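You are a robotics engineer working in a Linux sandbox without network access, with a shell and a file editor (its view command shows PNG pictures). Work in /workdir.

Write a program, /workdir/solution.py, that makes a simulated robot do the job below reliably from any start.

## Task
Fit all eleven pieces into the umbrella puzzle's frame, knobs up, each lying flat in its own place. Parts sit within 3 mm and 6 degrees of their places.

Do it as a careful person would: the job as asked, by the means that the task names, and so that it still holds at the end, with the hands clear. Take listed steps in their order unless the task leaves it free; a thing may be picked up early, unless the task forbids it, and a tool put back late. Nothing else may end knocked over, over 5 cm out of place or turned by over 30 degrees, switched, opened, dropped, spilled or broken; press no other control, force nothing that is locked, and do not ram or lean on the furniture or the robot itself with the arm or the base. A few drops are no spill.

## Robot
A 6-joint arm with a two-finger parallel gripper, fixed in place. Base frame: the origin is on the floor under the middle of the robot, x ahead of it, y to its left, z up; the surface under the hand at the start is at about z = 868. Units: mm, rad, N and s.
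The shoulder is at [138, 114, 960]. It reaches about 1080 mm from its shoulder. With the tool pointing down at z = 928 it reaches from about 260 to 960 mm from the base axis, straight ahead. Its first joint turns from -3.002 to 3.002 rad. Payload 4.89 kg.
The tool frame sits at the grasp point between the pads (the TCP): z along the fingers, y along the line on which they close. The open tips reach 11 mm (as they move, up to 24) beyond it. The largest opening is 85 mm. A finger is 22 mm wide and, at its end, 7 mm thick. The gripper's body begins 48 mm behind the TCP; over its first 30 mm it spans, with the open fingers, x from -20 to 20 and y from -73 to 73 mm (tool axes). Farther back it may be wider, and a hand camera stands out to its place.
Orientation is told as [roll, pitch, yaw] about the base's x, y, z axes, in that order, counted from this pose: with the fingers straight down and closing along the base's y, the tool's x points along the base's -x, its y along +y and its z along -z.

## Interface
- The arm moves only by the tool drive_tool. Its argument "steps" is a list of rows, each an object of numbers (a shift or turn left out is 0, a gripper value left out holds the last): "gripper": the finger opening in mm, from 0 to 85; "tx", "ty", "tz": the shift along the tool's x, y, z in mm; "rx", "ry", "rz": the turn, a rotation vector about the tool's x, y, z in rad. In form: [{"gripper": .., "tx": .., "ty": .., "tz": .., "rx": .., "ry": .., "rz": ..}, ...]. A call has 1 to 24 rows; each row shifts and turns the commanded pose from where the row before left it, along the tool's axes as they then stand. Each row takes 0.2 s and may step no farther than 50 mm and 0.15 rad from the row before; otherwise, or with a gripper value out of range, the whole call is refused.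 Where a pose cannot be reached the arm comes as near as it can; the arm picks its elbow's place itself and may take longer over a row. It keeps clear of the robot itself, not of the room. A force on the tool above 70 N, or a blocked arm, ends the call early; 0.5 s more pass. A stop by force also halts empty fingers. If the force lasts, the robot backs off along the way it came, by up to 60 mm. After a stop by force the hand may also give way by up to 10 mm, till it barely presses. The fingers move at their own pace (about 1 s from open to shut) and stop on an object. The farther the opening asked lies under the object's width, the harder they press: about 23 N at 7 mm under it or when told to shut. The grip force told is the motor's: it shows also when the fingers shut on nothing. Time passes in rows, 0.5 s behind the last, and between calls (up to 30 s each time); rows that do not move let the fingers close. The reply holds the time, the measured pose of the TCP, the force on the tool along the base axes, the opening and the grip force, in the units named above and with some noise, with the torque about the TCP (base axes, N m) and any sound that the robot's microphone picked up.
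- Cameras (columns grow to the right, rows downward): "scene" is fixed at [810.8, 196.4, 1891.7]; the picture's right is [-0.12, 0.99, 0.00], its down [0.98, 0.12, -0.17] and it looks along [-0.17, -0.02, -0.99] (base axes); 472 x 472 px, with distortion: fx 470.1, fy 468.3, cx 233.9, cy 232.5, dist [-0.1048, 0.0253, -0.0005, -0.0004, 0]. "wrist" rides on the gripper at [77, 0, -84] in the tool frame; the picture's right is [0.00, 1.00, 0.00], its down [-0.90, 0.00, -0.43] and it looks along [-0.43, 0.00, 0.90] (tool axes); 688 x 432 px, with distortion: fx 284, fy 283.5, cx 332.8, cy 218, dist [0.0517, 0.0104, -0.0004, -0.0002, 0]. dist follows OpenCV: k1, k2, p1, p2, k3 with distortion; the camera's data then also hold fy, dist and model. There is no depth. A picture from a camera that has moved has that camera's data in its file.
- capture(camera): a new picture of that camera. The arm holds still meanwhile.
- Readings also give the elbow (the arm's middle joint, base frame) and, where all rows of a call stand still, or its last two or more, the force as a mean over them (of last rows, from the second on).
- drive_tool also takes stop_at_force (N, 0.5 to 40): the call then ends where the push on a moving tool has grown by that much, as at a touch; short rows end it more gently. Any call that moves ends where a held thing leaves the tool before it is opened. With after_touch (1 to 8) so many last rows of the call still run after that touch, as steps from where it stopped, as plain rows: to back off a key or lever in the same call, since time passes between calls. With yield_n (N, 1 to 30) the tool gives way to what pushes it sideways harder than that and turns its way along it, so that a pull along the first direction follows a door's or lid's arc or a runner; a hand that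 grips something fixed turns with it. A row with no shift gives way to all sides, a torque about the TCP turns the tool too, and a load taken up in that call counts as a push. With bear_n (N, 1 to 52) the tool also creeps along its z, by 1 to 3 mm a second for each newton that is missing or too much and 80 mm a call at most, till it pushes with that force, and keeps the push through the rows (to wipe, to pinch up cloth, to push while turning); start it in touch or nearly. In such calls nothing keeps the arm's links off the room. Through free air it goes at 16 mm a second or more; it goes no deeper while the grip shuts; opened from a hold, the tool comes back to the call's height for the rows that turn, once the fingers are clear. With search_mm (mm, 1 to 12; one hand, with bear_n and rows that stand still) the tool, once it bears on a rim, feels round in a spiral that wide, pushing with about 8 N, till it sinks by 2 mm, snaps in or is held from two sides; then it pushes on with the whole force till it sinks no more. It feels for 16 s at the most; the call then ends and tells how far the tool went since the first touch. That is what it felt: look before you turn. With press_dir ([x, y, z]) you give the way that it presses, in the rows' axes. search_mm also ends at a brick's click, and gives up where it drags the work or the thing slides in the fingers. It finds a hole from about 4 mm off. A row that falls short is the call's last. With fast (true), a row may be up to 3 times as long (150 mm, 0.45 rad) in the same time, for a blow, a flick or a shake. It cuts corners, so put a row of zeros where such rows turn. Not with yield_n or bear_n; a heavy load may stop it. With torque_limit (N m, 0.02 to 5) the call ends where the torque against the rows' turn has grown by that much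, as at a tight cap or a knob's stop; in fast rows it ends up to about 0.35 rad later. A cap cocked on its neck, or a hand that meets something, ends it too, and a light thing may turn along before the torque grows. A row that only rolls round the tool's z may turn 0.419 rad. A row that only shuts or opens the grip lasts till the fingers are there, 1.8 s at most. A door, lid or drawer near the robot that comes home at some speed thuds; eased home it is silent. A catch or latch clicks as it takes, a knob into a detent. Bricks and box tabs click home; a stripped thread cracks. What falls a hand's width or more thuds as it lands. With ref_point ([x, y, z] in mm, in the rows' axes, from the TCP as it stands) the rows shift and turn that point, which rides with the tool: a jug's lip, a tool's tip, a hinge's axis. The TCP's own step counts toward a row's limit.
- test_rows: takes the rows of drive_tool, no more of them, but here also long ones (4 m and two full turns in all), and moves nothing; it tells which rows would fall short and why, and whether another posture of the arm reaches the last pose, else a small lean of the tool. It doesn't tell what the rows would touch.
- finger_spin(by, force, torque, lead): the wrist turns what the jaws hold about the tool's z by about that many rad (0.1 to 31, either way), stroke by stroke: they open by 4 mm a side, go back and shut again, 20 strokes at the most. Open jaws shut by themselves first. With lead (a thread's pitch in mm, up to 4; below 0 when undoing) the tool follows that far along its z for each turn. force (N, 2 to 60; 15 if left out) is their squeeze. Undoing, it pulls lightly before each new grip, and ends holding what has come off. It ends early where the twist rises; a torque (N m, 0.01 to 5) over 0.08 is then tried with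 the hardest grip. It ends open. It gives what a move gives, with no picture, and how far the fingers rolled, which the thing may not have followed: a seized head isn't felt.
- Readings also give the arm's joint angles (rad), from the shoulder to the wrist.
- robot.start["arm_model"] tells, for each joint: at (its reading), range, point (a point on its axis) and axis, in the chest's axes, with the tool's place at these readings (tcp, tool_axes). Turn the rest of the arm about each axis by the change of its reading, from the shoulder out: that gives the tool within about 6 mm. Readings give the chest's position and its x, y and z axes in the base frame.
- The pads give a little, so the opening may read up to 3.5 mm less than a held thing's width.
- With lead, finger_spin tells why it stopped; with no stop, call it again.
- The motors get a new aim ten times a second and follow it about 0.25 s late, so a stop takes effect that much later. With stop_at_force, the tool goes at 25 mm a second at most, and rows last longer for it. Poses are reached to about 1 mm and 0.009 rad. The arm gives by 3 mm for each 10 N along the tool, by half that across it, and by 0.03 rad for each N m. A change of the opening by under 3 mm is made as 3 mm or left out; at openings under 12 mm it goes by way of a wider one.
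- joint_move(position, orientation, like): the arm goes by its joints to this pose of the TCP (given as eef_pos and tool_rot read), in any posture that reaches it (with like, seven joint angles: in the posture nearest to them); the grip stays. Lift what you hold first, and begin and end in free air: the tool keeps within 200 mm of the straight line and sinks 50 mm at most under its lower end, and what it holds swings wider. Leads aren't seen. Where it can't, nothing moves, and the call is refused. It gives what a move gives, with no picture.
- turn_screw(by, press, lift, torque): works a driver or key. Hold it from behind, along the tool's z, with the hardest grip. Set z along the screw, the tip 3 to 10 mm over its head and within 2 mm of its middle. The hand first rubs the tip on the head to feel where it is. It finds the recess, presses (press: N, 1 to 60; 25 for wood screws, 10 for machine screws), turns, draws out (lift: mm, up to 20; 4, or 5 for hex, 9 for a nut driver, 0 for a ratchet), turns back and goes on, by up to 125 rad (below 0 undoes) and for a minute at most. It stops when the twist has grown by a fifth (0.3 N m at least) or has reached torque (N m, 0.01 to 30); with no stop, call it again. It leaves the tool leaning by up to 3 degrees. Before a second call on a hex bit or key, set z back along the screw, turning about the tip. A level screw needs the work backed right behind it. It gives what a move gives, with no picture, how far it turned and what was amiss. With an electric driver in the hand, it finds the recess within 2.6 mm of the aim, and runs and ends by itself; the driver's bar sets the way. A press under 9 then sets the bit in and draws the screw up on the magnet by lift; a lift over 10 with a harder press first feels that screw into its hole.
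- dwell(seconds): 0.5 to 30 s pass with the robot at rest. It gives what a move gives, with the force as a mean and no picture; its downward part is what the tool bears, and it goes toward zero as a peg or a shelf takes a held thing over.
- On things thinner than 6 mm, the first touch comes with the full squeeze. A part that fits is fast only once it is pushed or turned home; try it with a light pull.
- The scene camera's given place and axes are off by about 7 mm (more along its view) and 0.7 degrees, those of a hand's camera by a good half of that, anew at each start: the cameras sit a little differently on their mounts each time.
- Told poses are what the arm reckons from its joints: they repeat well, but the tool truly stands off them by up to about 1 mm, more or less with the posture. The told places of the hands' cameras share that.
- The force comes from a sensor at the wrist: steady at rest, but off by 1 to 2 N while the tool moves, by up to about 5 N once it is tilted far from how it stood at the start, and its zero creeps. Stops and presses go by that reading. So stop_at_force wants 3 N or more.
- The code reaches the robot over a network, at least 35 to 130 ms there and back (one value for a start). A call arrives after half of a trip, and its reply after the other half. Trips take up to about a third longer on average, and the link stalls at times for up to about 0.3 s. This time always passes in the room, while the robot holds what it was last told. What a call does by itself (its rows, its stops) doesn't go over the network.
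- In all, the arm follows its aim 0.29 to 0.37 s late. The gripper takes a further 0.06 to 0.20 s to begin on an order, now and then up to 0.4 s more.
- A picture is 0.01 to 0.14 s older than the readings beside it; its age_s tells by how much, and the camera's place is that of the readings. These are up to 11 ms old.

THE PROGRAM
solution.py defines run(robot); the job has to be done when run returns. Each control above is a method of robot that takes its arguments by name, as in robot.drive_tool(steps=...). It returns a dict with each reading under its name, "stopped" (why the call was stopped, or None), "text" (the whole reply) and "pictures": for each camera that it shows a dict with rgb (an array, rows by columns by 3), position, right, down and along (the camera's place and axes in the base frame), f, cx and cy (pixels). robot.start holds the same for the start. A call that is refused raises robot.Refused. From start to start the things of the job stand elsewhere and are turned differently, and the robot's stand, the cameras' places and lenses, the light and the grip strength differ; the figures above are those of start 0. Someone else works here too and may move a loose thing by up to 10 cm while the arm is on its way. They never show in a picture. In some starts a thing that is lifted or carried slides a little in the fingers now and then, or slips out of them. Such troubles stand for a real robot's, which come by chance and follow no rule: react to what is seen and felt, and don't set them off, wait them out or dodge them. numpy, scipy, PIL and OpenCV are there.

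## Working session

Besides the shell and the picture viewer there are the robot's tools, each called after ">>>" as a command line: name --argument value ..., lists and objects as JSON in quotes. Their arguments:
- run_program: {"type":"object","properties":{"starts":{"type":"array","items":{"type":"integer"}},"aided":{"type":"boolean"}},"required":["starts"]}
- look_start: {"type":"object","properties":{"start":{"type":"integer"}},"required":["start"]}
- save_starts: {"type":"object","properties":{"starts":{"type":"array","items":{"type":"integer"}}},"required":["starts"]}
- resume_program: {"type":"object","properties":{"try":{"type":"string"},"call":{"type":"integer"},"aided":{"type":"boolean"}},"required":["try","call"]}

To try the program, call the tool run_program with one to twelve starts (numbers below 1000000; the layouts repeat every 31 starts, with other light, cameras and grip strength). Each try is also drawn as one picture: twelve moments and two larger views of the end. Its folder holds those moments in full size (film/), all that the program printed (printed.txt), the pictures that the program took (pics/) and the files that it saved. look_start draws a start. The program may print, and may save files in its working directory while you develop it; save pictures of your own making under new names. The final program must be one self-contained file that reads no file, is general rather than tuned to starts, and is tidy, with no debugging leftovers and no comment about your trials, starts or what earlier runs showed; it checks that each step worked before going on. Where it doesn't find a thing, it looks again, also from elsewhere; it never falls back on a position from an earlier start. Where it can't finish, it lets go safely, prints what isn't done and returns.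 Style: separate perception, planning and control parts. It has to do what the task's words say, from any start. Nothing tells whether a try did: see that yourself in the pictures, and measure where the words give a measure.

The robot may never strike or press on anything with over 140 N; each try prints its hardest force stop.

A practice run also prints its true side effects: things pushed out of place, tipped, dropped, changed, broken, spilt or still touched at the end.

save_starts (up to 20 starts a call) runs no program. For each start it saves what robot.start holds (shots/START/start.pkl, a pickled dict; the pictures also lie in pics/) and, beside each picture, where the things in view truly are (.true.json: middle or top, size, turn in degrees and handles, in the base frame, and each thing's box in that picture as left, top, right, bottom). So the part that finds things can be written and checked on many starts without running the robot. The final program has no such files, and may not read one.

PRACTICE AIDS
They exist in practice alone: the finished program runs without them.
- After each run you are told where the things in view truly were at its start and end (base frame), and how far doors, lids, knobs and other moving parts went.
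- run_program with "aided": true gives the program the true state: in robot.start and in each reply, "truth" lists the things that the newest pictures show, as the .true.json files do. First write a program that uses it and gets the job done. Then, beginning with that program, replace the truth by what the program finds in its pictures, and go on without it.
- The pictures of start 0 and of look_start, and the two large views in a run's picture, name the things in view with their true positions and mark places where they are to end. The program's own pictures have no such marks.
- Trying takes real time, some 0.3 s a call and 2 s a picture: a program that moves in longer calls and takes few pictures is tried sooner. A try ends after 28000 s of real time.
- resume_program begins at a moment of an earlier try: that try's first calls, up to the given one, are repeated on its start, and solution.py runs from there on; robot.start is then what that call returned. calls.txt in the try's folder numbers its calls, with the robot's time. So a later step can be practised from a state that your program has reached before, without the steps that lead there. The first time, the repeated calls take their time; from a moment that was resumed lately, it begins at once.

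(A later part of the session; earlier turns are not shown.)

```bash
cd /workdir/dev; cat c_plan.py d_ctl.py
```

```text
# ================================================================== planning
#
# The hand is planned in stances (x, y, z, heading, lean): the place of the point between the
# pads that meets the knob, a turn about the vertical, and a lean about the level line on which
# the fingers close. A lean above zero brings the hand camera over the fingertips.

GRIP_DEPTH = 17.0               # from the TCP to the point that meets the knob
TIP_DEPTH = 24.2                # from the TCP to the ends of the nearly shut fingers
FINGER_HALF_WIDTH = 11.0
WIDE, NARROW = 26.0, 18.0       # openings: round a loose knob, and among others
CAMERA_PLACE = np.array([77.0, 0.0, -84.0])
PLUMB_LEAN = 0.27               # at this lean the camera sees straight down past the fingers
BEST_LEAN = 0.42
LEANS = (-0.42, 1.0)            # as far as the hand can lean close to the table
REGRIP_COST = 0.5
CARRY_HEIGHT = 66.0             # of a stance over the table: a held piece clears all knobs
MAST = (-60.0, -150.0)          # the camera mast on the robot's stand
HAND_BALLS = np.array([         # x, y, z and radius of balls that cover hand and camera
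    (0, -22, -10, 20), (0, 22, -10, 20), (0, -42, -45, 28), (0, 42, -45, 28), (0, 0, -75, 45),
    (0, 0, -115, 45), (0, 0, -155, 45), (0, 0, -200, 45), (0, 0, -260, 50),
    (82, 0, -92, 28), (-45, 0, -105, 28)], float)
POSTURES = np.array(list(itertools.product(np.radians(np.arange(-180, 180, 5)),
                                           np.arange(LEANS[0], 0.78, 0.07))))


class Setback(Exception):
    """A step did not work out."""


def wrap(angle):
    return (angle + np.pi) % (2 * np.pi) - np.pi


def beside(pose, half_sizes, points):
    """The level distance of points from a rectangle at a pose."""
    outside = np.abs(put(np.linalg.inv(pose), points)[..., :2]) - half_sizes
    return np.linalg.norm(np.maximum(outside, 0), axis=-1)


def tool_at(stances):
    stances = np.asarray(stances, float)
    heading, lean = stances[..., 3], stances[..., 4]
    y = np.stack([-np.sin(heading), np.cos(heading), 0 * heading], -1)
    z = -np.stack([np.cos(heading) * np.sin(lean), np.sin(heading) * np.sin(lean),
                   np.cos(lean)], -1)
    tools = np.zeros(stances.shape[:-1] + (4, 4))
    tools[..., :3, :] = np.stack([np.cross(y, z), y, z, stances[..., :3] - GRIP_DEPTH * z], -1)
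    tools[..., 3, 3] = 1
    return tools


def stance_of(tool):
    heading = np.arctan2(-tool[0, 1], tool[1, 1])
    lean = np.arctan2(-tool[:2, 2] @ (np.cos(heading), np.sin(heading)), -tool[2, 2])
    return np.r_[put(tool, (0, 0, GRIP_DEPTH)), heading, lean]


def at_height(stances, z):
    stances = np.array(stances, float)
    stances[..., 2] = z
    return stances


def grip_stance(pose, heading, lean):
    """The stance that holds a level piece's knob with the fingertips just clear of its face;
    the heading counts from the piece's own."""
    height = 2.5 + (TIP_DEPTH - GRIP_DEPTH) * np.cos(lean) + FINGER_HALF_WIDTH * abs(np.sin(lean))
    point = pose[:3, 3] + np.multiply.outer(height, pose[:3, 2])
    return np.concatenate([point, np.stack([heading + yaw_of(pose), lean], -1)], -1)


def rest_stance(piece, hold, rest):
    """The stance that puts a held piece down at a level pose, or on its edge there if the hand
    cannot lean far enough for that."""
    stance = stance_of(rest @ np.linalg.inv(hold))
    stance[4] = np.clip(stance[4], *LEANS)
    underside = put(tool_at(stance) @ hold, piece.outline, -THICKNESS)
    stance[2] += rest[2, 3] - THICKNESS - underside[:, 2].min()
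    return stance


def squeezed(hold):
    """A piece's pose in the tool's axes once the pads have drawn its knob in between them."""
    hold = turn(*np.cross(hold[:3, 2], hold[:3, 2] * (1, 0, 1))) @ shift(z=-GRIP_DEPTH) @ hold
    return shift(0, -hold[1, 3], GRIP_DEPTH) @ hold


def finger_gap(points, opening):
    """The distance of points, given in the tool's axes, from the fingers."""
    x, y, z = np.abs(points[..., 0]), np.abs(points[..., 1]) - opening / 2, points[..., 2]
    thickness = np.interp(TIP_DEPTH - z, [0, 8, 36, 60], [8, 15, 16, 34])
    sides = np.stack([x - FINGER_HALF_WIDTH, np.maximum(-y, y - thickness), z - TIP_DEPTH], -1)
    return np.linalg.norm(np.maximum(sides, 0), axis=-1)


def in_tool_axes(tools, points):
    return np.einsum("npi,nij->npj", points[None] - tools[:, None, :3, 3], tools[:, :3, :3])


def clutter_of(frame, knobs):
    """Balls (x, y, z, radius) that stand for the frame's edge and the knobs at some poses."""
    edge = put(frame, trace(rectangle(*FRAME_HALF), 5.0)[0], -2.0)
    axes = [put(pose, (0, 0, z)) for pose in knobs for z in (4, 10, 15, 17.5)]
    return np.c_[np.vstack([edge, *axes]), [2.0] * len(edge) + [KNOB_RADIUS] * len(axes)]


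def clutter_gap(stances, clutter, opening):
    """For each stance, the least distance between the fingers and the clutter."""
    points = in_tool_axes(tool_at(stances), clutter[:, :3])
    return (finger_gap(points, opening) - clutter[:, 3]).min(1)


def hand_balls(tools):
    return np.einsum("nij,bj->nbi", tools[:, :3, :3], HAND_BALLS[:, :3]) + tools[:, None, :3, 3]


def body_gap(stances, clutter):
    """For each stance, the least distance between the clutter and the hand behind its fingers."""
    spans = np.linalg.norm(hand_balls(tool_at(stances))[:, 2:, None] - clutter[:, :3], axis=-1)
    return (spans - HAND_BALLS[2:, 3:] - clutter[:, 3]).min((1, 2))


def crowding(gap):
    """A cost for working with a gap; endless where it is too small."""
    return np.where(gap > 0.8, 1.5 * np.exp(-gap / 2), np.inf)


def blindness(piece, headings, leans):
    """For each grasp, how poorly the outline that the fingers leave in sight fixes a piece."""
    local = in_tool_axes(tool_at(grip_stance(np.eye(4), headings, leans)),
                         put(np.eye(4), piece.points))
    seen = np.all([finger_gap(local + share * (CAMERA_PLACE - local), 2 * KNOB_RADIUS) > 1.5
                   for share in np.arange(0.04, 0.5, 0.04)], 0)
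    (x, y), (nx, ny) = piece.points.T, piece.normals.T
    slopes = np.stack([nx, ny, (x * ny - y * nx) / piece.radius], 1)
    information = np.einsum("np,pi,pj->nij", seen, slopes, slopes) + 0.05 * np.eye(3)
    return np.sqrt(np.trace(np.linalg.inv(information), axis1=1, axis2=2))


class Arm:
    """The arm's measures, and its elbow-up posture for poses of the tool."""

    def __init__(self, start):
        model = start["arm_model"]
        point, axis = np.array(model["point"]), np.array(model["axis"])
        self.foot = np.array(start["chest position"]) + point[0]
        self.upper = np.linalg.norm(np.cross(point[3] - point[1], axis[1]))
        self.fore = np.linalg.norm(np.cross(point[4] - point[3], axis[1]))
        self.fore_aside, self.wrist_aside = (point[4:6] - point[0]) @ axis[1]
        self.link = abs((point[6] - point[5]) @ axis[5])
        self.hand = (np.array(model["tcp"]) - point[5]) @ axis[6]
        self.roll_limit = min(np.abs(model["range"][6]))

    def posture(self, tools):
        """The joints' places from elbow to hand, the hand's roll, and the slack (in mm or
        hundredths of a rad) that is left to the nearest limit."""
        x, z = tools[:, :3, 0], tools[:, :3, 2]
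        wrist = tools[:, :3, 3] - self.hand * z - self.foot
        radius = np.maximum(np.hypot(wrist[:, 0], wrist[:, 1]), abs(self.wrist_aside))
        pan = np.arctan2(wrist[:, 1], wrist[:, 0]) - np.arcsin(self.wrist_aside / radius)
        ahead = np.stack([np.cos(pan), np.sin(pan), 0 * pan], 1)
        aside = np.cross((0, 0, 1), ahead)
        link = unit(np.cross(z, aside))
        knuckle = wrist - self.link * link
        out, up = (knuckle * ahead).sum(1), knuckle[:, 2]
        span = np.hypot(out, up)
        spread = (self.upper ** 2 + span ** 2 - self.fore ** 2) / (2 * self.upper * span)
        rise = np.arctan2(up, out) + np.arccos(np.clip(spread, -1, 1))
        elbow = (self.upper * (np.cos(rise)[:, None] * ahead + np.outer(np.sin(rise), (0, 0, 1)))
                 + self.fore_aside * aside)
        roll = np.arctan2(-(x * np.cross(z, link)).sum(1), -(x * link).sum(1))
        chain = self.foot + np.stack(
            [elbow, knuckle + (self.fore_aside - self.wrist_aside) * aside, knuckle, wrist], 1)
        forearm = np.linspace(chain[:, 0, :2], chain[:, 1, :2], 9)
        slack = np.min([self.upper + self.fore - 5 - span, out - 190,
                        np.linalg.norm(forearm - MAST, axis=2).min(0) - 80,
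                        100 * (self.roll_limit - 0.04 - np.abs(roll)),
                        100 * (0.88 - np.abs((z * aside).sum(1)))], 0)
        return chain, roll, slack


class Planner:
    """Chooses stances and routes that the arm reaches clear of wall, box and table."""

    def __init__(self, arm, back):
        self.arm = arm
        self.back = back            # on the table's back edge, x towards the wall
        self.boxes = None           # their poses; until looked for, one may stand anywhere

    @property
    def table_z(self):
        return self.back[2, 3]

    @property
    def carry_z(self):
        return self.table_z + CARRY_HEIGHT

    def box_gap(self, points):
        above = points[..., 2] - self.table_z - BOX_HEIGHT
        if self.boxes is None:
            return above
        gap = np.full(above.shape, np.inf)
        for box in self.boxes:
            gap = np.minimum(gap, np.hypot(beside(box, BOX_FLAPS, points), np.maximum(above, 0)))
        return gap

    def on_table(self, points):
        depth = -put(np.linalg.inv(self.back), points)[..., 0]
        return (depth > 8) & (depth < TABLE_DEPTH) & (self.box_gap(points) > 0)

    def check(self, stances):
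        """For each stance the margin, below zero where it is ruled out, and the hand's roll."""
        tools = tool_at(stances)
        chain, roll, slack = self.arm.posture(tools)
        links = [chain[:, k] + share * (chain[:, k + 1] - chain[:, k]) for k, shares in
                 enumerate([(0.6, 0.7, 0.8, 0.9), (-0.15, 0.2, 0.5, 0.8), (-0.2, 0.2, 0.6, 1)])
                 for share in shares]
        balls = np.concatenate([hand_balls(tools), np.stack(links, 1)], 1)
        radii = np.r_[HAND_BALLS[:, 3], [46] * len(links)]
        wall = -put(np.linalg.inv(self.back), balls)[..., 0]
        room = (np.minimum(wall, self.box_gap(balls)) - radii).min(1) - 8
        over_table = (balls[:, 2:, 2] - radii[2:]).min(1) - self.table_z - 12
        return np.min([slack, room, 3 * over_table], 0), roll

    def strain(self, stances):
        """A cost for working at stances and rising from them; endless where that cannot be."""
        low, roll = self.check(stances)
        high, high_roll = self.check(at_height(stances, np.maximum(stances[:, 2], self.carry_z)))
        margin = np.where(np.abs(roll - high_roll) < 1, np.minimum(low, high), -1)
        return np.where(margin > 2, 1.5 * np.exp(-np.maximum(margin, 0) / 8), np.inf)

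    def grip_cost(self, pose, clutter):
        """For each of the postures, the cost of gripping so a piece that lies at a pose."""
        stances = grip_stance(pose, *POSTURES.T)
        return self.strain(stances) + crowding(clutter_gap(stances, clutter, NARROW))

    def seat_cost(self, piece, seat, clutter):
        """For each of the postures, the cost of holding a piece so at its seat."""
        headings, leans = POSTURES.T
        return (self.grip_cost(seat, clutter) + blindness(piece, headings, leans)
                + 4 * (leans - BEST_LEAN) ** 2)

    def transfer(self, piece, pose, seat, clutter, spots):
        """The grasp for a level piece; and, if no one grasp serves well both where it lies and
        at its seat, a pose at one of the spots where it is to be gripped afresh."""
        first, last = self.grip_cost(pose, clutter), self.seat_cost(piece, seat, clutter)
        options = [((first + last).min(), np.argmin(first + last), None)]
        if options[0][0] > first.min() + last.min() + REGRIP_COST:
            first = first + (POSTURES[:, 1] - BEST_LEAN) ** 2
            for rest, bother in self.rests(pose, spots[:3]):
                there = self.grip_cost(rest, clutter)
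                cost = (first + there).min() + (there + last).min() + bother + REGRIP_COST
                options.append((cost, np.argmin(first + there), rest))
        cost, best, rest = min(options, key=lambda option: option[0])
        if not np.isfinite(cost):
            raise Setback("no grasp reaches it")
        return POSTURES[best], rest

    def righting_stance(self, piece, pose, frame, clutter):
        """A stance that holds the knob of a piece lying aslant or on its side, and from which
        the hand can turn it upright, or nearly."""
        headings, leans = POSTURES.T
        knob = put(pose, (0, 0, 0.7 * KNOB_HEIGHT))
        centred = np.c_[np.tile(knob, (len(POSTURES), 1)), POSTURES]
        axes = tool_at(centred)[:, :3, :3]
        upright = leans - np.arctan2(pose[:2, 2] @ (np.cos(headings), np.sin(headings)), pose[2, 2])
        effort = (self.strain(centred) + 30 * (axes[:, :, 1] @ pose[:3, 2]) ** 2
                  + 3 * np.abs(upright - np.clip(upright, *LEANS)) + 0.3 * np.abs(upright - 0.2))
        low = put(pose, piece.outline, -THICKNESS / 2)[:, 2].min()
        floors = self.table_z + np.array([0, FRAME_HEIGHT - THICKNESS, FRAME_HEIGHT])
        floor = floors[np.argmin(np.abs(floors + 1 - low))]
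        faces = np.vstack([put(pose, piece.points[::2]), put(pose, piece.dots),
                           put(frame, FRAME_POINTS)])
        clutter = np.vstack([clutter, np.c_[faces, np.zeros(len(faces))]])
        clutter = clutter[np.linalg.norm(clutter[:, :3] - knob, axis=1) < 70]
        options = []
        for aside, depth in itertools.product(range(-6, 7, 2), (1.5, 2.5, 3.5, 5, 7)):
            stances = centred.copy()
            stances[:, :3] += axes @ (aside, 0, depth + GRIP_DEPTH - TIP_DEPTH)
            tips = (stances[:, 2] - (TIP_DEPTH - GRIP_DEPTH) * np.cos(leans)
                    - FINGER_HALF_WIDTH * np.abs(np.sin(leans)))
            gap = np.where(tips > floor, clutter_gap(stances, clutter, NARROW), 0)
            cost = effort + crowding(gap) + 4 / depth + 0.01 * aside ** 2
            options.append((cost.min(), stances[np.argmin(cost)]))
        cost, stance = min(options, key=lambda option: option[0])
        if cost > 10:
            raise Setback("no grasp reaches its knob")
        return stance

    def free_spots(self, piece, frame, taken, ground):
        """Places with room for a piece, the handiest first, amid points known to be table."""
        depth, along = np.meshgrid(np.arange(90, TABLE_DEPTH - piece.radius - 15, 20),
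                                   np.arange(-320, 321, 20))
        spots = put(self.back, np.stack([-depth.ravel(), along.ravel()], 1), THICKNESS)
        spots = spots[Delaunay(ground).find_simplex(spots[:, :2]) >= 0]
        gaps = [beside(frame, FRAME_HALF, spots), self.box_gap(spots) - 30]
        gaps += [cKDTree(put(pose, other.points)).query(spots)[0] for other, pose in taken]
        gap = np.min(gaps, 0) - piece.radius
        reach = np.linalg.norm(spots[:, :2] - self.arm.foot[:2], axis=1)
        cost = (np.maximum(np.abs(reach - 620) - 80, 0) + np.maximum(280 - gaps[1], 0)
                + 0.5 * gaps[0] + 6 * np.maximum(25 - gap, 0))
        return [spots[k] for k in np.argsort(cost) if gap[k] > 4]

    @staticmethod
    def rests(pose, spots):
        """Poses at some spots to which a piece may be taken from a pose, each with a cost."""
        return [(flat(*spot, yaw_of(pose) + swing), 0.01 * rank + 0.05 * abs(swing))
                for rank, spot in enumerate(spots)
                for swing in np.radians(np.arange(-180, 180, 20))]

    def rest_for(self, piece, hold, tool, spots, clutter):
        """A pose at one of the spots where a piece, held as it is, can be put down."""
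        rests = self.rests(tool @ hold, spots[:40])
        if rests:
            stances = np.array([rest_stance(piece, hold, rest) for rest, _ in rests])
            cost = (self.strain(stances) + crowding(body_gap(stances, clutter))
                    + [bother for _, bother in rests])
            if np.isfinite(cost.min()):
                return rests[np.argmin(cost)][0]
        raise Setback("there is no room to put it down")

    def viewpoint(self, start, target, distance, heading=None, lean=PLUMB_LEAN, ray=None,
                  unlike=None):
        """A stance, near the given heading and lean, that shows a target clear of the fingers;
        if so asked, along a given ray or from another direction than the camera pose unlike."""
        heading, firmness = (start[3], 0.0) if heading is None else (heading, 0.6)
        swings, leans, asides = np.array(list(itertools.product(
            np.radians(np.arange(-180, 180, 10)), np.arange(-0.5, 1.0, 0.07),
            (0,) if unlike is None and ray is None else (-0.6, 0, 0.6)))).T
        stances = np.c_[np.zeros((len(leans), 3)), heading + swings, leans]
        tools = tool_at(stances)
        rays = unit(tools[:, :3, :3] @ (-np.sin(PLUMB_LEAN), 0, np.cos(PLUMB_LEAN))
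                    + tools[:, :3, 1] * asides[:, None])
        stances[:, :3] = target - distance * rays - tools[:, :3] @ np.r_[CAMERA_PLACE, 1]
        stances[:, 2] = np.maximum(stances[:, 2], self.carry_z)
        rolls = self.arm.posture(tool_at(np.vstack([start, stances])))[1]
        cost = (self.strain(stances) + firmness * np.abs(swings) + np.abs(leans - lean)
                + 0.15 * np.abs(rolls[1:] - rolls[0]))
        if ray is not None:
            cost += 6 * np.linalg.norm(rays - ray, axis=1)
        if unlike is not None:
            parallax = np.linalg.norm(rays - unit(target - unlike[:3, 3]), axis=1)
            cost += 4 * np.maximum(0.5 - parallax, 0)
        if not np.isfinite(cost.min()):
            raise Setback("no stance shows that place")
        return stances[np.argmin(cost)]

    def route(self, start, goal):
        """Closely spaced stances from one stance to another, by way of a third if need be."""
        least = min(self.check(np.array([start, goal]))[0].min() - 1, 0)
        for corners in self.route_options(start, goal):
            path = np.vstack([np.linspace(a, b, 2 + int(max(
                np.linalg.norm((b - a)[:3]) / 32, np.linalg.norm((b - a)[3:]) / 0.13)))[1:]
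                for a, b in zip(corners, corners[1:])])
            margin, roll = self.check(np.vstack([start, path]))
            if margin.min() >= least and np.abs(np.diff(roll)).max() < 1:
                return path
        raise Setback("no clear route")

    def route_options(self, start, goal):
        swing = wrap(goal[3] - start[3])
        goals = [np.r_[goal[:3], start[3] + way, goal[4]]
                 for way in (swing, swing - np.copysign(2 * np.pi, swing))]
        yield from ([start, end] for end in goals)
        middle = (start + goal)[:2] / 2
        bearing = np.arctan2(*(middle - self.arm.foot[:2])[::-1])
        hubs = [self.arm.foot[:2] + reach * np.array([np.cos(angle), np.sin(angle)])
                for reach in (480, 560, 640, 720, 800)
                for angle in bearing + np.arange(-0.6, 0.61, 0.15)]
        hubs.sort(key=lambda xy: (not self.on_table(np.r_[xy, self.carry_z]),
                                  np.linalg.norm(xy - start[:2]) + np.linalg.norm(xy - goal[:2])))
        top = max(start[2], goal[2])
        for z, hub, end in itertools.product((top, self.carry_z + 120, self.carry_z + 260),
                                             hubs, goals):
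            yield [start, np.r_[hub, z, (start[3:] + end[3:]) / 2], end]
            leans = (start[4], end[4]) if z == top else (PLUMB_LEAN, PLUMB_LEAN)
            yield [start, np.r_[hub, z, start[3], leans[0]], np.r_[hub, z, end[3], leans[1]], end]


class Berth:
    """The room for a piece in its pocket, given the poses of the pieces that lie there already.
    Poses are in the frame's axes; middle is the one with the most play."""

    def __init__(self, piece, neighbours):
        sides, normals = [], []
        for index, other in enumerate(PIECES):
            if other.pocket == piece.pocket:
                sides.append(FRAME_POINTS[FRAME_OWNER == index])
                normals.append(FRAME_NORMALS[FRAME_OWNER == index])
                if other is not piece:
                    pose = neighbours.get(other, other.seat)
                    spare = 0 if other in neighbours else 0.15
                    sides.append(put(pose, other.points + spare * other.normals)[:, :2])
                    normals.append(other.normals @ pose[:2, :2].T)
        sides, normals = np.vstack(sides), np.vstack(normals)
        nearest = cKDTree(sides).query(piece.points + piece.seat[:2, 3])[1]
        facing = (normals[nearest] * piece.normals).sum(1) < -0.98
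        self.sides = sides[nearest[facing]]
        self.points, self.normals = piece.points[facing], piece.normals[facing]

        def pose_at(v):
            return piece.seat @ flat(v[0], v[1], 0, v[2] / piece.radius)

        self.middle = pose_at(optimize.minimize(
            lambda v: np.logaddexp.reduce(-self.gaps(pose_at(v)) / 0.08), np.zeros(3)).x)
        self.play = self.clearance(self.middle)

    def gaps(self, pose, z=0.0):
        return ((self.sides - put(pose, self.points, z)[:, :2]) * self.normals).sum(1)

    def clearance(self, pose):
        """The least gap to the sides for a piece that sinks straight down from a pose."""
        return min(self.gaps(pose, z).min() for z in (0, -THICKNESS)) - 4 * tilt_of(pose)


def work_order(frame, foot):
    """Shared pockets first, each from its far end, so that the hand leans over empty seats."""
    order = []
    for _, group in itertools.groupby(PIECES, lambda piece: piece.pocket):
        group = list(group)
        first, last = (apart(frame @ piece.seat, shift(*foot)) for piece in (group[0], group[-1]))
        order += group if first > last else group[::-1]
    return order
# ================================================================== control

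ROWS_PER_CALL = 24
ROW_KEYS = ("tx", "ty", "tz", "rx", "ry", "rz")
LEAST_TURN = np.radians(0.5)    # the arm moves by whole millimetres and by this angle


class Hand:
    """Moves the arm and keeps its newest readings."""

    def __init__(self, robot):
        self.robot = robot
        self.reading = robot.start
        self.mount = np.eye(4)      # of the camera, from its told place
        self.bias = np.zeros(3)     # of the readings, against the camera's told places
        self.wood = None            # the table's chroma in the camera
        self.pairs = []             # poses of tool and camera, as told together

    @property
    def tool(self):
        roll, pitch, yaw = self.reading["tool_rot"]
        return (shift(*self.bias + self.reading["eef_pos"]) @ turn(z=yaw) @ turn(y=pitch)
                @ turn(x=roll) @ turn(y=np.pi))

    @property
    def stance(self):
        return stance_of(self.tool)

    @property
    def opening(self):
        return self.reading["grip_width"]

    def look(self):
        picture = self.robot.capture(camera="wrist")["pictures"]["wrist"]
        told = camera_pose(picture)
        self.pairs.append((shift(*-self.bias) @ self.tool, told))
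        self.bias, camera = reconcile(self.pairs)
        return View(picture, self.mount, told @ np.linalg.inv(camera), self.opening, self.wood)

    def send(self, rows, **options):
        try:
            self.reading = self.robot.drive_tool(steps=rows, **options)
        except self.robot.Refused as refusal:
            raise Setback(f"a move was refused: {refusal}") from refusal
        if "left the tool" in (self.reading["stopped"] or ""):
            raise Setback("it has slipped out of the fingers")
        return not self.reading["stopped"]

    def grip(self, opening):
        self.send([{"gripper": opening}, {"tx": 0.0}])

    def follow(self, tools, settle=0, **options):
        """Go through poses of the tool; False if the arm was stopped on the way."""
        rows, reached = [], self.tool
        for tool in tools:
            step = offset(reached, tool)
            step[:3] = step[:3].round(1)
            reached = reached @ nudge(step)
            rows.append(dict(zip(ROW_KEYS, step.tolist())))
        rows += [{"tx": 0.0}] * settle
        return all(self.send(rows[k:k + ROWS_PER_CALL], **options)
                   for k in range(0, len(rows), ROWS_PER_CALL))

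    def slide(self, goal, step=25.0, settle=0, **options):
        """Go straight to a pose of the tool; False if the arm was stopped on the way."""
        start = self.tool
        way = offset(start, goal)
        count = 1 + int(max(np.linalg.norm(way[:3]) / step, np.linalg.norm(way[3:]) / 0.1))
        return self.follow([start @ nudge(way * (k + 1) / count) for k in range(count)],
                           settle, **options)

    def lower(self, goal):
        """Go to a pose of the tool near other things, ready to stop at a touch."""
        if not self.slide(goal, 3.5, 1, stop_at_force=5.0):
            raise Setback("the hand met something on its way down")

    def feel_down(self, distance):
        """Sink slowly; True if something was touched."""
        return not self.slide(shift(z=-distance) @ self.tool, 0.6, stop_at_force=3.0)

    def rise(self, z):
        short = z - self.stance[2]
        if short > 2:
            heights = [h for h in (3, 8, *range(20, int(short), 25)) if h < short] + [short]
            if not self.follow([shift(z=h) @ self.tool for h in heights], 1):
                raise Setback("the hand could not rise")

    def trim(self, pose, goal, merit):
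        """Bring a held thing from a pose nearer to a goal, by the small step that most raises
        its merit; False if none does. Slight tilts make up the fractions of a millimetre."""
        axes = flat(*self.tool[:3, 3], self.stance[3])
        here, there = np.linalg.inv(axes) @ pose, np.linalg.inv(axes) @ goal
        needed = Rotation.from_matrix(there[:3, :3] @ here[:3, :3].T).as_rotvec()
        steps = []
        for more in itertools.product((-1, 0, 1), repeat=3):
            turned = turn(*LEAST_TURN * (np.round(needed / LEAST_TURN) + more))
            steps.append(shift(*np.round((there - turned @ here)[:3, 3])) @ turned)
        step = max(steps, key=lambda option: merit(axes @ option @ here)
                   - 0.1 * np.linalg.norm(option[:2, 3]))
        if merit(axes @ step @ here) < merit(pose) + 0.06:
            return False
        if not self.slide(axes @ step @ np.linalg.inv(axes) @ self.tool, settle=1):
            raise Setback("the hand was stopped while lining up")
        return True


def reconcile(pairs):
    """From (tool, camera) poses: the level shift that makes the tool's agree with the camera's,
    and the camera's pose on the tool."""
    tools, cameras = np.array(pairs).swapaxes(0, 1)
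    slopes = np.concatenate([tools[:, :3, :3], np.tile(np.eye(3), (len(tools), 1, 1))], 2)
    slopes = np.vstack([*slopes, np.diag([0, 0, 0, 0.2, 0.2, 20])])
    gaps = np.r_[(cameras - tools)[:, :3, 3].ravel(), np.zeros(6)]
    found = np.linalg.lstsq(slopes, gaps, rcond=None)[0]
    turned = Rotation.from_matrix((np.linalg.inv(tools) @ cameras)[:, :3, :3]).mean()
    return found[3:], nudge(np.r_[found[:3], turned.as_rotvec()])
```

```bash
cd /workdir/dev; cat e_job.py
```

```text
# ================================================================== the job

HOVER = 3.0                     # of a piece's underside over the frame before it goes in
AIMS = [(0, 0), (0, 0), (0.35, 0), (-0.2, 0.3), (-0.2, -0.3)]     # off the seat, try by try
SWEEP = [(450, 250), (450, 0), (450, -250), (280, -280), (110, -240), (110, 0), (110, 240),
         (280, 280)]            # places on the table: from the wall, and along it from the frame
GOES_PER_PIECE = 8
ROUNDS = 3


class Job:
    """What is known of the table, and the steps of the work."""

    def __init__(self, robot):
        self.robot = robot
        self.hand = Hand(robot)
        self.arm = Arm(robot.start)
        self.planner = None
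        self.frame = None
        self.ground = []            # points (x, y) where things have lain on the table
        self.loose = {}             # piece: where it was last seen
        self.seated = {}            # piece: its pose in the frame's axes
        self.left_at = {}           # piece: a pose where the hand last had to do with it
        self.held = None            # the piece in the fingers,
        self.hold = None            # its pose in the tool's axes,
        self.first_hold = None      # and how the camera saw that when it was gripped

    # ---------------------------------------------------------------- moving about

    def travel(self, stance):
        self.hand.rise(self.planner.carry_z)
        arrived = self.hand.follow(tool_at(self.planner.route(self.hand.stance, stance)), 2)
        if not arrived or np.linalg.norm(self.hand.stance[:3] - stance[:3]) > 8:
            raise Setback("the arm fell short on its way")

    def look_at(self, target, distance, **wishes):
        self.travel(self.planner.viewpoint(self.hand.stance, target, distance, **wishes))
        return self.hand.look()

    def look_twice(self, target, distance, **wishes):
        first = self.look_at(target, distance, **wishes)
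        return [first, self.look_at(target, distance, unlike=first.pose, **wishes)]

    def scene_view(self):
        return View(self.robot.capture(camera="scene")["pictures"]["scene"])

    def others(self, piece):
        """The (piece, pose) pairs of all known pieces but one."""
        poses = {**self.loose, **{other: self.frame @ pose for other, pose in self.seated.items()}}
        return [(other, pose) for other, pose in poses.items() if other is not piece]

    def knobs(self, piece):
        return [pose for _, pose in self.others(piece)]

    def clutter(self, piece):
        return clutter_of(self.frame, self.knobs(piece))

    def spots(self, piece):
        return self.planner.free_spots(piece, self.frame, self.others(piece), self.ground)

    # ---------------------------------------------------------------- getting to know the table

    def survey(self):
        """Find the frame, the wall and the box, and learn how the hand camera sits."""
        self.hand.rise(TABLE_Z + BOX_HEIGHT + 70)
        self.hand.grip(WIDE)
        scene, seen = self.first_sight()
        self.frame = rough = levelled(seen, TABLE_Z + FRAME_HEIGHT)
        scene.pin(shift(*seen[:3, 3]), shift(*rough[:3, 3]))
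        self.planner = Planner(self.arm, find_table_edge(scene, rough))
        box_views = self.seek_box()
        self.seek_frame()
        self.calibrate_hand()
        if apart(rough, self.frame) < 30:
            scene.pin(shift(*rough[:3, 3]), shift(*self.frame[:3, 3]))
        self.planner.back = find_table_edge(scene, self.frame)
        for view in box_views:
            view.remount(self.hand.mount)
        for box in self.planner.boxes:
            self.note_box(box_views, box[:2, 3])
        self.ground += list(put(self.frame, rectangle(*FRAME_HALF))[:, :2])

    def first_sight(self):
        """The scene camera's view and the frame in it; the arm draws aside if it is hidden."""
        top = TABLE_Z + FRAME_HEIGHT
        start = self.hand.tool
        outward = (start[:3, 3] - self.arm.foot) * (1, 1, 0)
        for swing in (None, 0.0, 0.6, -0.6):
            if swing is not None:
                self.hand.slide(shift(*put(turn(z=swing), 400 * unit(outward)) - outward) @ start)
            scene = self.scene_view()
            middle = put(scene.pose, (0, 0, (top - scene.pose[2, 3]) / scene.pose[2, 2]))
            fit = find_frame(scene, middle, 700, top)
            if merit_of(fit) > 0.8:
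                return scene, fit.pose
        raise Setback("the frame is not to be seen")

    def seek_box(self):
        """Look at the table's ends for a box; the views that show it, if there is one."""
        back = self.planner.back
        for along in (-480, 480, -600, 600, -360, 360):
            target = put(back, (-TABLE_DEPTH / 2, along, BOX_HEIGHT))
            with contextlib.suppress(Setback):
                views = self.look_twice(target, 480, lean=0.9,
                                        heading=yaw_of(back) - np.copysign(2.0, along))
                if self.note_box(views, target):
                    return views
        self.planner.boxes = []
        return []

    def note_box(self, views, middle):
        fit = find_box(views, middle, self.planner.table_z)
        found = merit_of(fit) > 0.55
        if found:
            self.planner.boxes = [levelled(fit.pose, self.planner.table_z)]
        return found

    def seek_frame(self):
        """Find the frame from well above where it last was."""
        view, top = None, self.planner.table_z + FRAME_HEIGHT
        for distance in (380, 320, 450):
            view = self.look_at(self.frame[:3, 3], distance, unlike=view and view.pose)
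            fit = find_frame(view, self.frame[:2, 3], 320, top, self.seated, self.in_hand(view))
            if merit_of(fit) > 0.7:
                self.frame = levelled(fit.pose, top)
                return
        raise Setback("the frame is not to be seen")

    def calibrate_hand(self):
        postures = [(2.5, 0.25), (1.3, 0.55), (0.0, -0.15), (-1.5, 0.15), (-2.6, 0.6)]
        for way in (1, -1, 1):
            bearing = np.arctan2(*(self.frame[:2, 3] - self.arm.foot[:2])[::-1])
            views = [self.look_at(self.frame[:3, 3], 230, heading=bearing + swing, lean=lean)
                     for swing, lean in postures[::way]]
            fits = [find_frame(view, self.frame[:2, 3], 190, self.frame[2, 3]) for view in views]
            fits = [fit_frame(view, fit.pose, spread=ANY_WAY) for view, fit in zip(views, fits)]
            if min(fit.support for fit in fits) > 0.8:
                mount, frame, error = calibrate(views, [fit.pose for fit in fits], self.frame)
                if error < 0.4:
                    self.hand.mount, self.frame = mount, frame
                    self.hand.wood = table_chroma(views, frame)
                    return
            self.seek_frame()
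        raise Setback("the hand camera's views of the frame do not agree")

    # ---------------------------------------------------------------- finding pieces

    def sweep_places(self):
        return [put(self.planner.back, (-depth, along, 0)) for depth, along in SWEEP]

    def sweep(self):
        """Look the table over until every piece has been seen."""
        for target in self.sweep_places():
            missing = [piece for piece in PIECES if piece not in self.loose]
            if missing:
                with contextlib.suppress(Setback):
                    view = self.look_at(target, 290, heading=yaw_of(self.planner.back))
                    self.note_lying(view, target, missing)

    def note_lying(self, view, middle, pieces):
        """Note those of some pieces that a view shows lying flat on the table."""
        chart = Chart(view, middle, 240, self.planner.table_z + THICKNESS, 2.0)
        for piece in pieces:
            fit = find_piece(view, chart, piece)
            if merit_of(fit) > 0.8:
                self.loose[piece] = levelled(fit.pose, chart.z)
                self.ground.append(fit.pose[:2, 3])
        self.loose = {piece: pose for piece, pose in self.loose.items()
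                      if not is_mirage(piece, pose, self.loose.items())}

    def glimpses(self, view, middle, half, piece, count):
        """Rough poses at which a view shows a piece's paint on the table, bar known pieces."""
        chart = Chart(view, middle, half, self.planner.table_z + 2 * THICKNESS, 2.5,
                      view.without(bodies=lookalikes(piece, self.others(piece))))
        chart.valid &= self.planner.on_table(put(np.eye(4), chart.xy, chart.z))
        chart.valid &= cKDTree(self.ground).query(chart.xy)[0] < 250
        return sightings([chart], piece, count, any_yaw=True)

    def search_places(self, piece):
        scene = self.scene_view()
        scene.wood = table_chroma([scene], self.frame)
        for pose in self.glimpses(scene, self.frame[:2, 3], 550, piece, 3):
            yield pose[:3, 3]
        yield self.frame[:3, 3]
        yield from self.sweep_places()

    def search(self, piece):
        """Look for a piece that is not where it was; False if it is nowhere to be seen."""
        if self.hand.opening < WIDE - 2:
            self.hand.grip(WIDE)
        with contextlib.suppress(Setback):
            if piece in self.left_at and self.examine(piece, self.left_at[piece]):
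                return True
        examined = []
        for target in self.search_places(piece):
            with contextlib.suppress(Setback):
                for guess in self.glimpses(self.look_at(target, 290), target, 200, piece, 2):
                    if sum(apart(guess, earlier) < 40 for earlier in examined) < 2:
                        examined.append(guess)
                        if self.examine(piece, guess):
                            return True
        return False

    def examine(self, piece, guess):
        """Look closely from two sides, and if need be from all round; False if the piece is not
        there."""
        views = self.look_twice(guess[:3, 3], 175)
        if apart(guess, self.frame @ piece.seat) < 10:
            self.pin_to_frame(views)
        if self.note(piece, guess, views):
            return True
        views += [self.look_at(guess[:3, 3], 220, ray=unit(np.r_[way, -1])) for way in circle(1, 4)]
        fit = locate_fallen(views, piece, guess[:3, 3], self.planner.table_z, self.others(piece))
        if fit.support < 0.6:
            return False
        if tilt_of(fit.pose) < 0.6:
            return self.note(piece, fit.pose, self.look_twice(fit.pose[:3, 3], 175))
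        self.loose[piece] = fit.pose
        return True

    def pin_to_frame(self, views):
        for view in views:
            view.pin(self.frame_in(view), self.frame)

    def note(self, piece, guess, views):
        """Measure a piece in two views and note it as seated or loose; False if not seen."""
        knobs = self.knobs(piece)
        fit = locate_piece(views, piece, guess, self.planner.table_z, knobs)
        self.loose.pop(piece, None)
        self.seated.pop(piece, None)
        if merit_of(fit) < 0.7 or is_mirage(piece, fit.pose, self.others(piece)):
            return False
        local = np.linalg.inv(self.frame) @ fit.pose
        if lies_in_seat(piece, local):
            fit = fit_piece(views, piece, self.frame @ levelled(local, 0), (2, 2), IN_PLACE, knobs)
            self.seated[piece] = levelled(np.linalg.inv(self.frame) @ fit.pose, 0)
        else:
            self.loose[piece] = settled(piece, fit.pose, self.planner.table_z)
        return True

    # ---------------------------------------------------------------- keeping track

    def in_hand(self, view):
        return [(self.held, view.tool @ self.hold)] if self.held else []

    def frame_in(self, view):
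        """The frame's pose as a view shows it."""
        guess = levelled(self.frame, self.planner.table_z + FRAME_HEIGHT)
        fit = fit_frame(view, guess, seated=self.seated, loose=self.in_hand(view))
        if fit.support < 0.7:
            self.seek_frame()
            raise Setback("the frame was not where it had been")
        return fit.pose

    def check_grip(self):
        if abs(self.hand.opening - 2 * KNOB_RADIUS) > 3.5:
            raise Setback("the knob is not between the fingers")

    def measure_hold(self, view):
        """Measure how the piece lies in the fingers, and check that it has not slid in them."""
        guess = view.tool @ self.hold
        free = fit_piece([view], self.held, guess, (6, 4, 2.5, 2), ANY_HEIGHT)
        seen = np.linalg.inv(view.tool) @ free.pose
        self.first_hold = seen if self.first_hold is None else self.first_hold
        slid = offset(self.first_hold, seen)[:3]
        fit = fit_piece([view], self.held, guess @ turn(z=offset(guess, free.pose)[5]),
                        spread=IN_PLACE)
        if fit.support < 0.6 or np.linalg.norm(slid / (1.0, 1.0, 1.8)) > 1:
            raise Setback("it has shifted in the fingers")
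        self.hold = np.linalg.inv(view.tool) @ fit.pose

    def track(self):
        """Measure the held piece and the frame in one picture; the piece's pose."""
        self.check_grip()
        view = self.hand.look()
        self.measure_hold(view)
        self.frame = self.frame_in(view)
        return view.tool @ self.hold

    # ---------------------------------------------------------------- handling a piece

    def approach(self, piece, stance, way, clutter):
        """Bring the open fingers to where they can come down to a stance, against a way."""
        self.left_at[piece] = levelled(self.loose.pop(piece), self.planner.table_z + THICKNESS)
        opening = WIDE if clutter_gap(stance[None], clutter, WIDE)[0] > 2 else NARROW
        height = max(self.planner.carry_z - stance[2], 35)
        self.travel(stance + np.r_[height * np.array(way) / way[2], 0, 0])
        if abs(self.hand.opening - opening) > 2:
            self.hand.grip(opening)

    def seize(self, piece, pose):
        self.hand.grip(0.0)
        self.check_grip()
        self.held, self.first_hold = piece, None
        self.hold = squeezed(np.linalg.inv(self.hand.tool) @ pose)

    def pick(self, piece, grasp, clutter):
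        pose = self.loose[piece]
        self.approach(piece, grip_stance(pose, *grasp), (0, 0, 1), clutter)
        fit = fit_piece([self.hand.look()], piece, pose, (6, 3, 2.5, 2), (20, 20, *IN_PLACE[2:]),
                        self.knobs(piece))
        if fit.support < 0.7:
            raise Setback("it is not where it was")
        self.hand.lower(tool_at(grip_stance(fit.pose, *grasp)))
        self.seize(piece, fit.pose)

    def right(self, piece, clutter):
        """Take up a piece that lies aslant or on its side, and stand it on a free place."""
        pose = self.loose[piece]
        stance = self.planner.righting_stance(piece, pose, self.frame, clutter)
        self.approach(piece, stance, -tool_at(stance)[:3, 2], clutter)
        self.hand.lower(shift(z=2) @ tool_at(stance))
        self.hand.feel_down(self.hand.stance[2] - stance[2])
        self.seize(piece, pose)
        self.set_aside()

    def carry_over(self, stance):
        self.travel(at_height(stance, self.planner.carry_z))
        self.check_grip()

    def release(self):
        if self.held:
            self.left_at[self.held] = levelled(self.hand.tool @ self.hold,
                                               self.planner.table_z + THICKNESS)
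        self.held = None
        if self.hand.opening < NARROW - 2:
            self.hand.grip(NARROW)
        self.hand.rise(self.planner.carry_z)

    def set_down(self, rest):
        stance = rest_stance(self.held, self.hold, rest)
        self.carry_over(stance)
        if self.hand.slide(shift(z=10) @ tool_at(stance), 3.5, stop_at_force=4.0):
            self.hand.feel_down(13)
        pose = self.hand.tool @ self.hold
        if tilt_of(pose) < 0.1:
            self.loose[self.held] = levelled(pose, rest[2, 3])
        self.release()

    def set_aside(self):
        self.set_down(self.planner.rest_for(self.held, self.hold, self.hand.tool,
                                            self.spots(self.held), self.clutter(self.held)))

    def line_up(self, berth, aim):
        """Bring the hovering piece to where it clears the sides of its berth."""
        def clearance(pose):
            return berth.clearance(np.linalg.inv(self.frame @ aim) @ pose)

        for trims in range(10):
            pose = self.track()
            if (clearance(pose) > (0.4 - 0.07 * trims) * berth.play
                    or not self.hand.trim(pose, self.frame @ aim @ berth.middle, clearance)):
                return

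    def insert(self):
        """Line the held piece up over its seat and lower it until it lies on the pocket's floor."""
        berth, lift = Berth(self.held, self.seated), THICKNESS + HOVER
        self.measure_hold(self.hand.look())
        self.carry_over(stance_of(self.frame @ berth.middle @ np.linalg.inv(self.hold)))
        self.track()
        self.hand.lower(shift(z=lift) @ self.frame @ berth.middle @ np.linalg.inv(self.hold))
        for aim in AIMS:
            self.line_up(berth, shift(*aim, lift))
            self.hand.feel_down(lift + 3)
            height = (np.linalg.inv(self.frame) @ self.hand.tool @ self.hold)[2, 3]
            if height < THICKNESS / 2:
                return
            if abs(height - THICKNESS) > 1.5:
                break
            self.hand.rise(self.hand.stance[2] + HOVER + 0.5)
        raise Setback("it does not go in")

    def fit_in(self, piece):
        """One go at bringing a loose piece into its seat, or to a handier place."""
        clutter = self.clutter(piece)
        if tilt_of(self.loose[piece]) > 0.05:
            self.right(piece, clutter)
            return
        grasp, rest = self.planner.transfer(piece, self.loose[piece], self.frame @ piece.seat,
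                                            clutter, self.spots(piece))
        self.pick(piece, grasp, clutter)
        if rest is not None:
            self.set_down(rest)
            return
        self.insert()
        self.release()
        self.examine(piece, self.frame @ piece.seat)
        if piece not in self.seated:
            raise Setback("it does not lie flat in its seat")

    def let_go(self):
        """Put down what is held, on a free place if that can be done, and draw back."""
        with contextlib.suppress(Setback):
            if self.held and self.hand.opening > 3:
                self.set_aside()
        with contextlib.suppress(Setback):
            if self.held and self.hand.opening > 3:
                self.hand.feel_down(self.hand.stance[2] - self.planner.table_z)
        with contextlib.suppress(Setback):
            self.release()

    # ---------------------------------------------------------------- the whole

    def work_on(self, piece):
        for _ in range(GOES_PER_PIECE):
            if not (piece in self.seated or piece in self.loose or self.search(piece)):
                print(f"{piece.name}: it is not to be seen")
            if piece not in self.loose:
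                return
            try:
                self.fit_in(piece)
            except Setback as setback:
                print(f"{piece.name}: {setback}")
                self.let_go()

    def inspect(self):
        """Check once more that the seated pieces lie flat in their seats."""
        self.seek_frame()
        views = self.look_twice(self.frame[:3, 3], 240)
        self.pin_to_frame(views)
        for piece in list(self.seated):
            self.note(piece, self.frame @ piece.seat, views)
            if piece not in self.seated:
                self.examine(piece, self.frame @ piece.seat)

    def do(self):
        self.survey()
        self.sweep()
        for _ in range(ROUNDS):
            for piece in work_order(self.frame, self.arm.foot):
                self.work_on(piece)
            try:
                self.inspect()
            except Setback as setback:
                print(f"last check: {setback}")
                continue
            if len(self.seated) == len(PIECES):
                break
        self.travel(self.planner.viewpoint(self.hand.stance, self.frame[:3, 3], 380))


def run(robot):
    job = Job(robot)
    try:
        job.do()
    except Setback as setback:
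        print(f"Stopped: {setback}.")
    left = [piece.name for piece in PIECES if piece not in job.seated]
    print(f"Not in the frame: {', '.join(left)}." if left else "All eleven pieces lie in place.")
```

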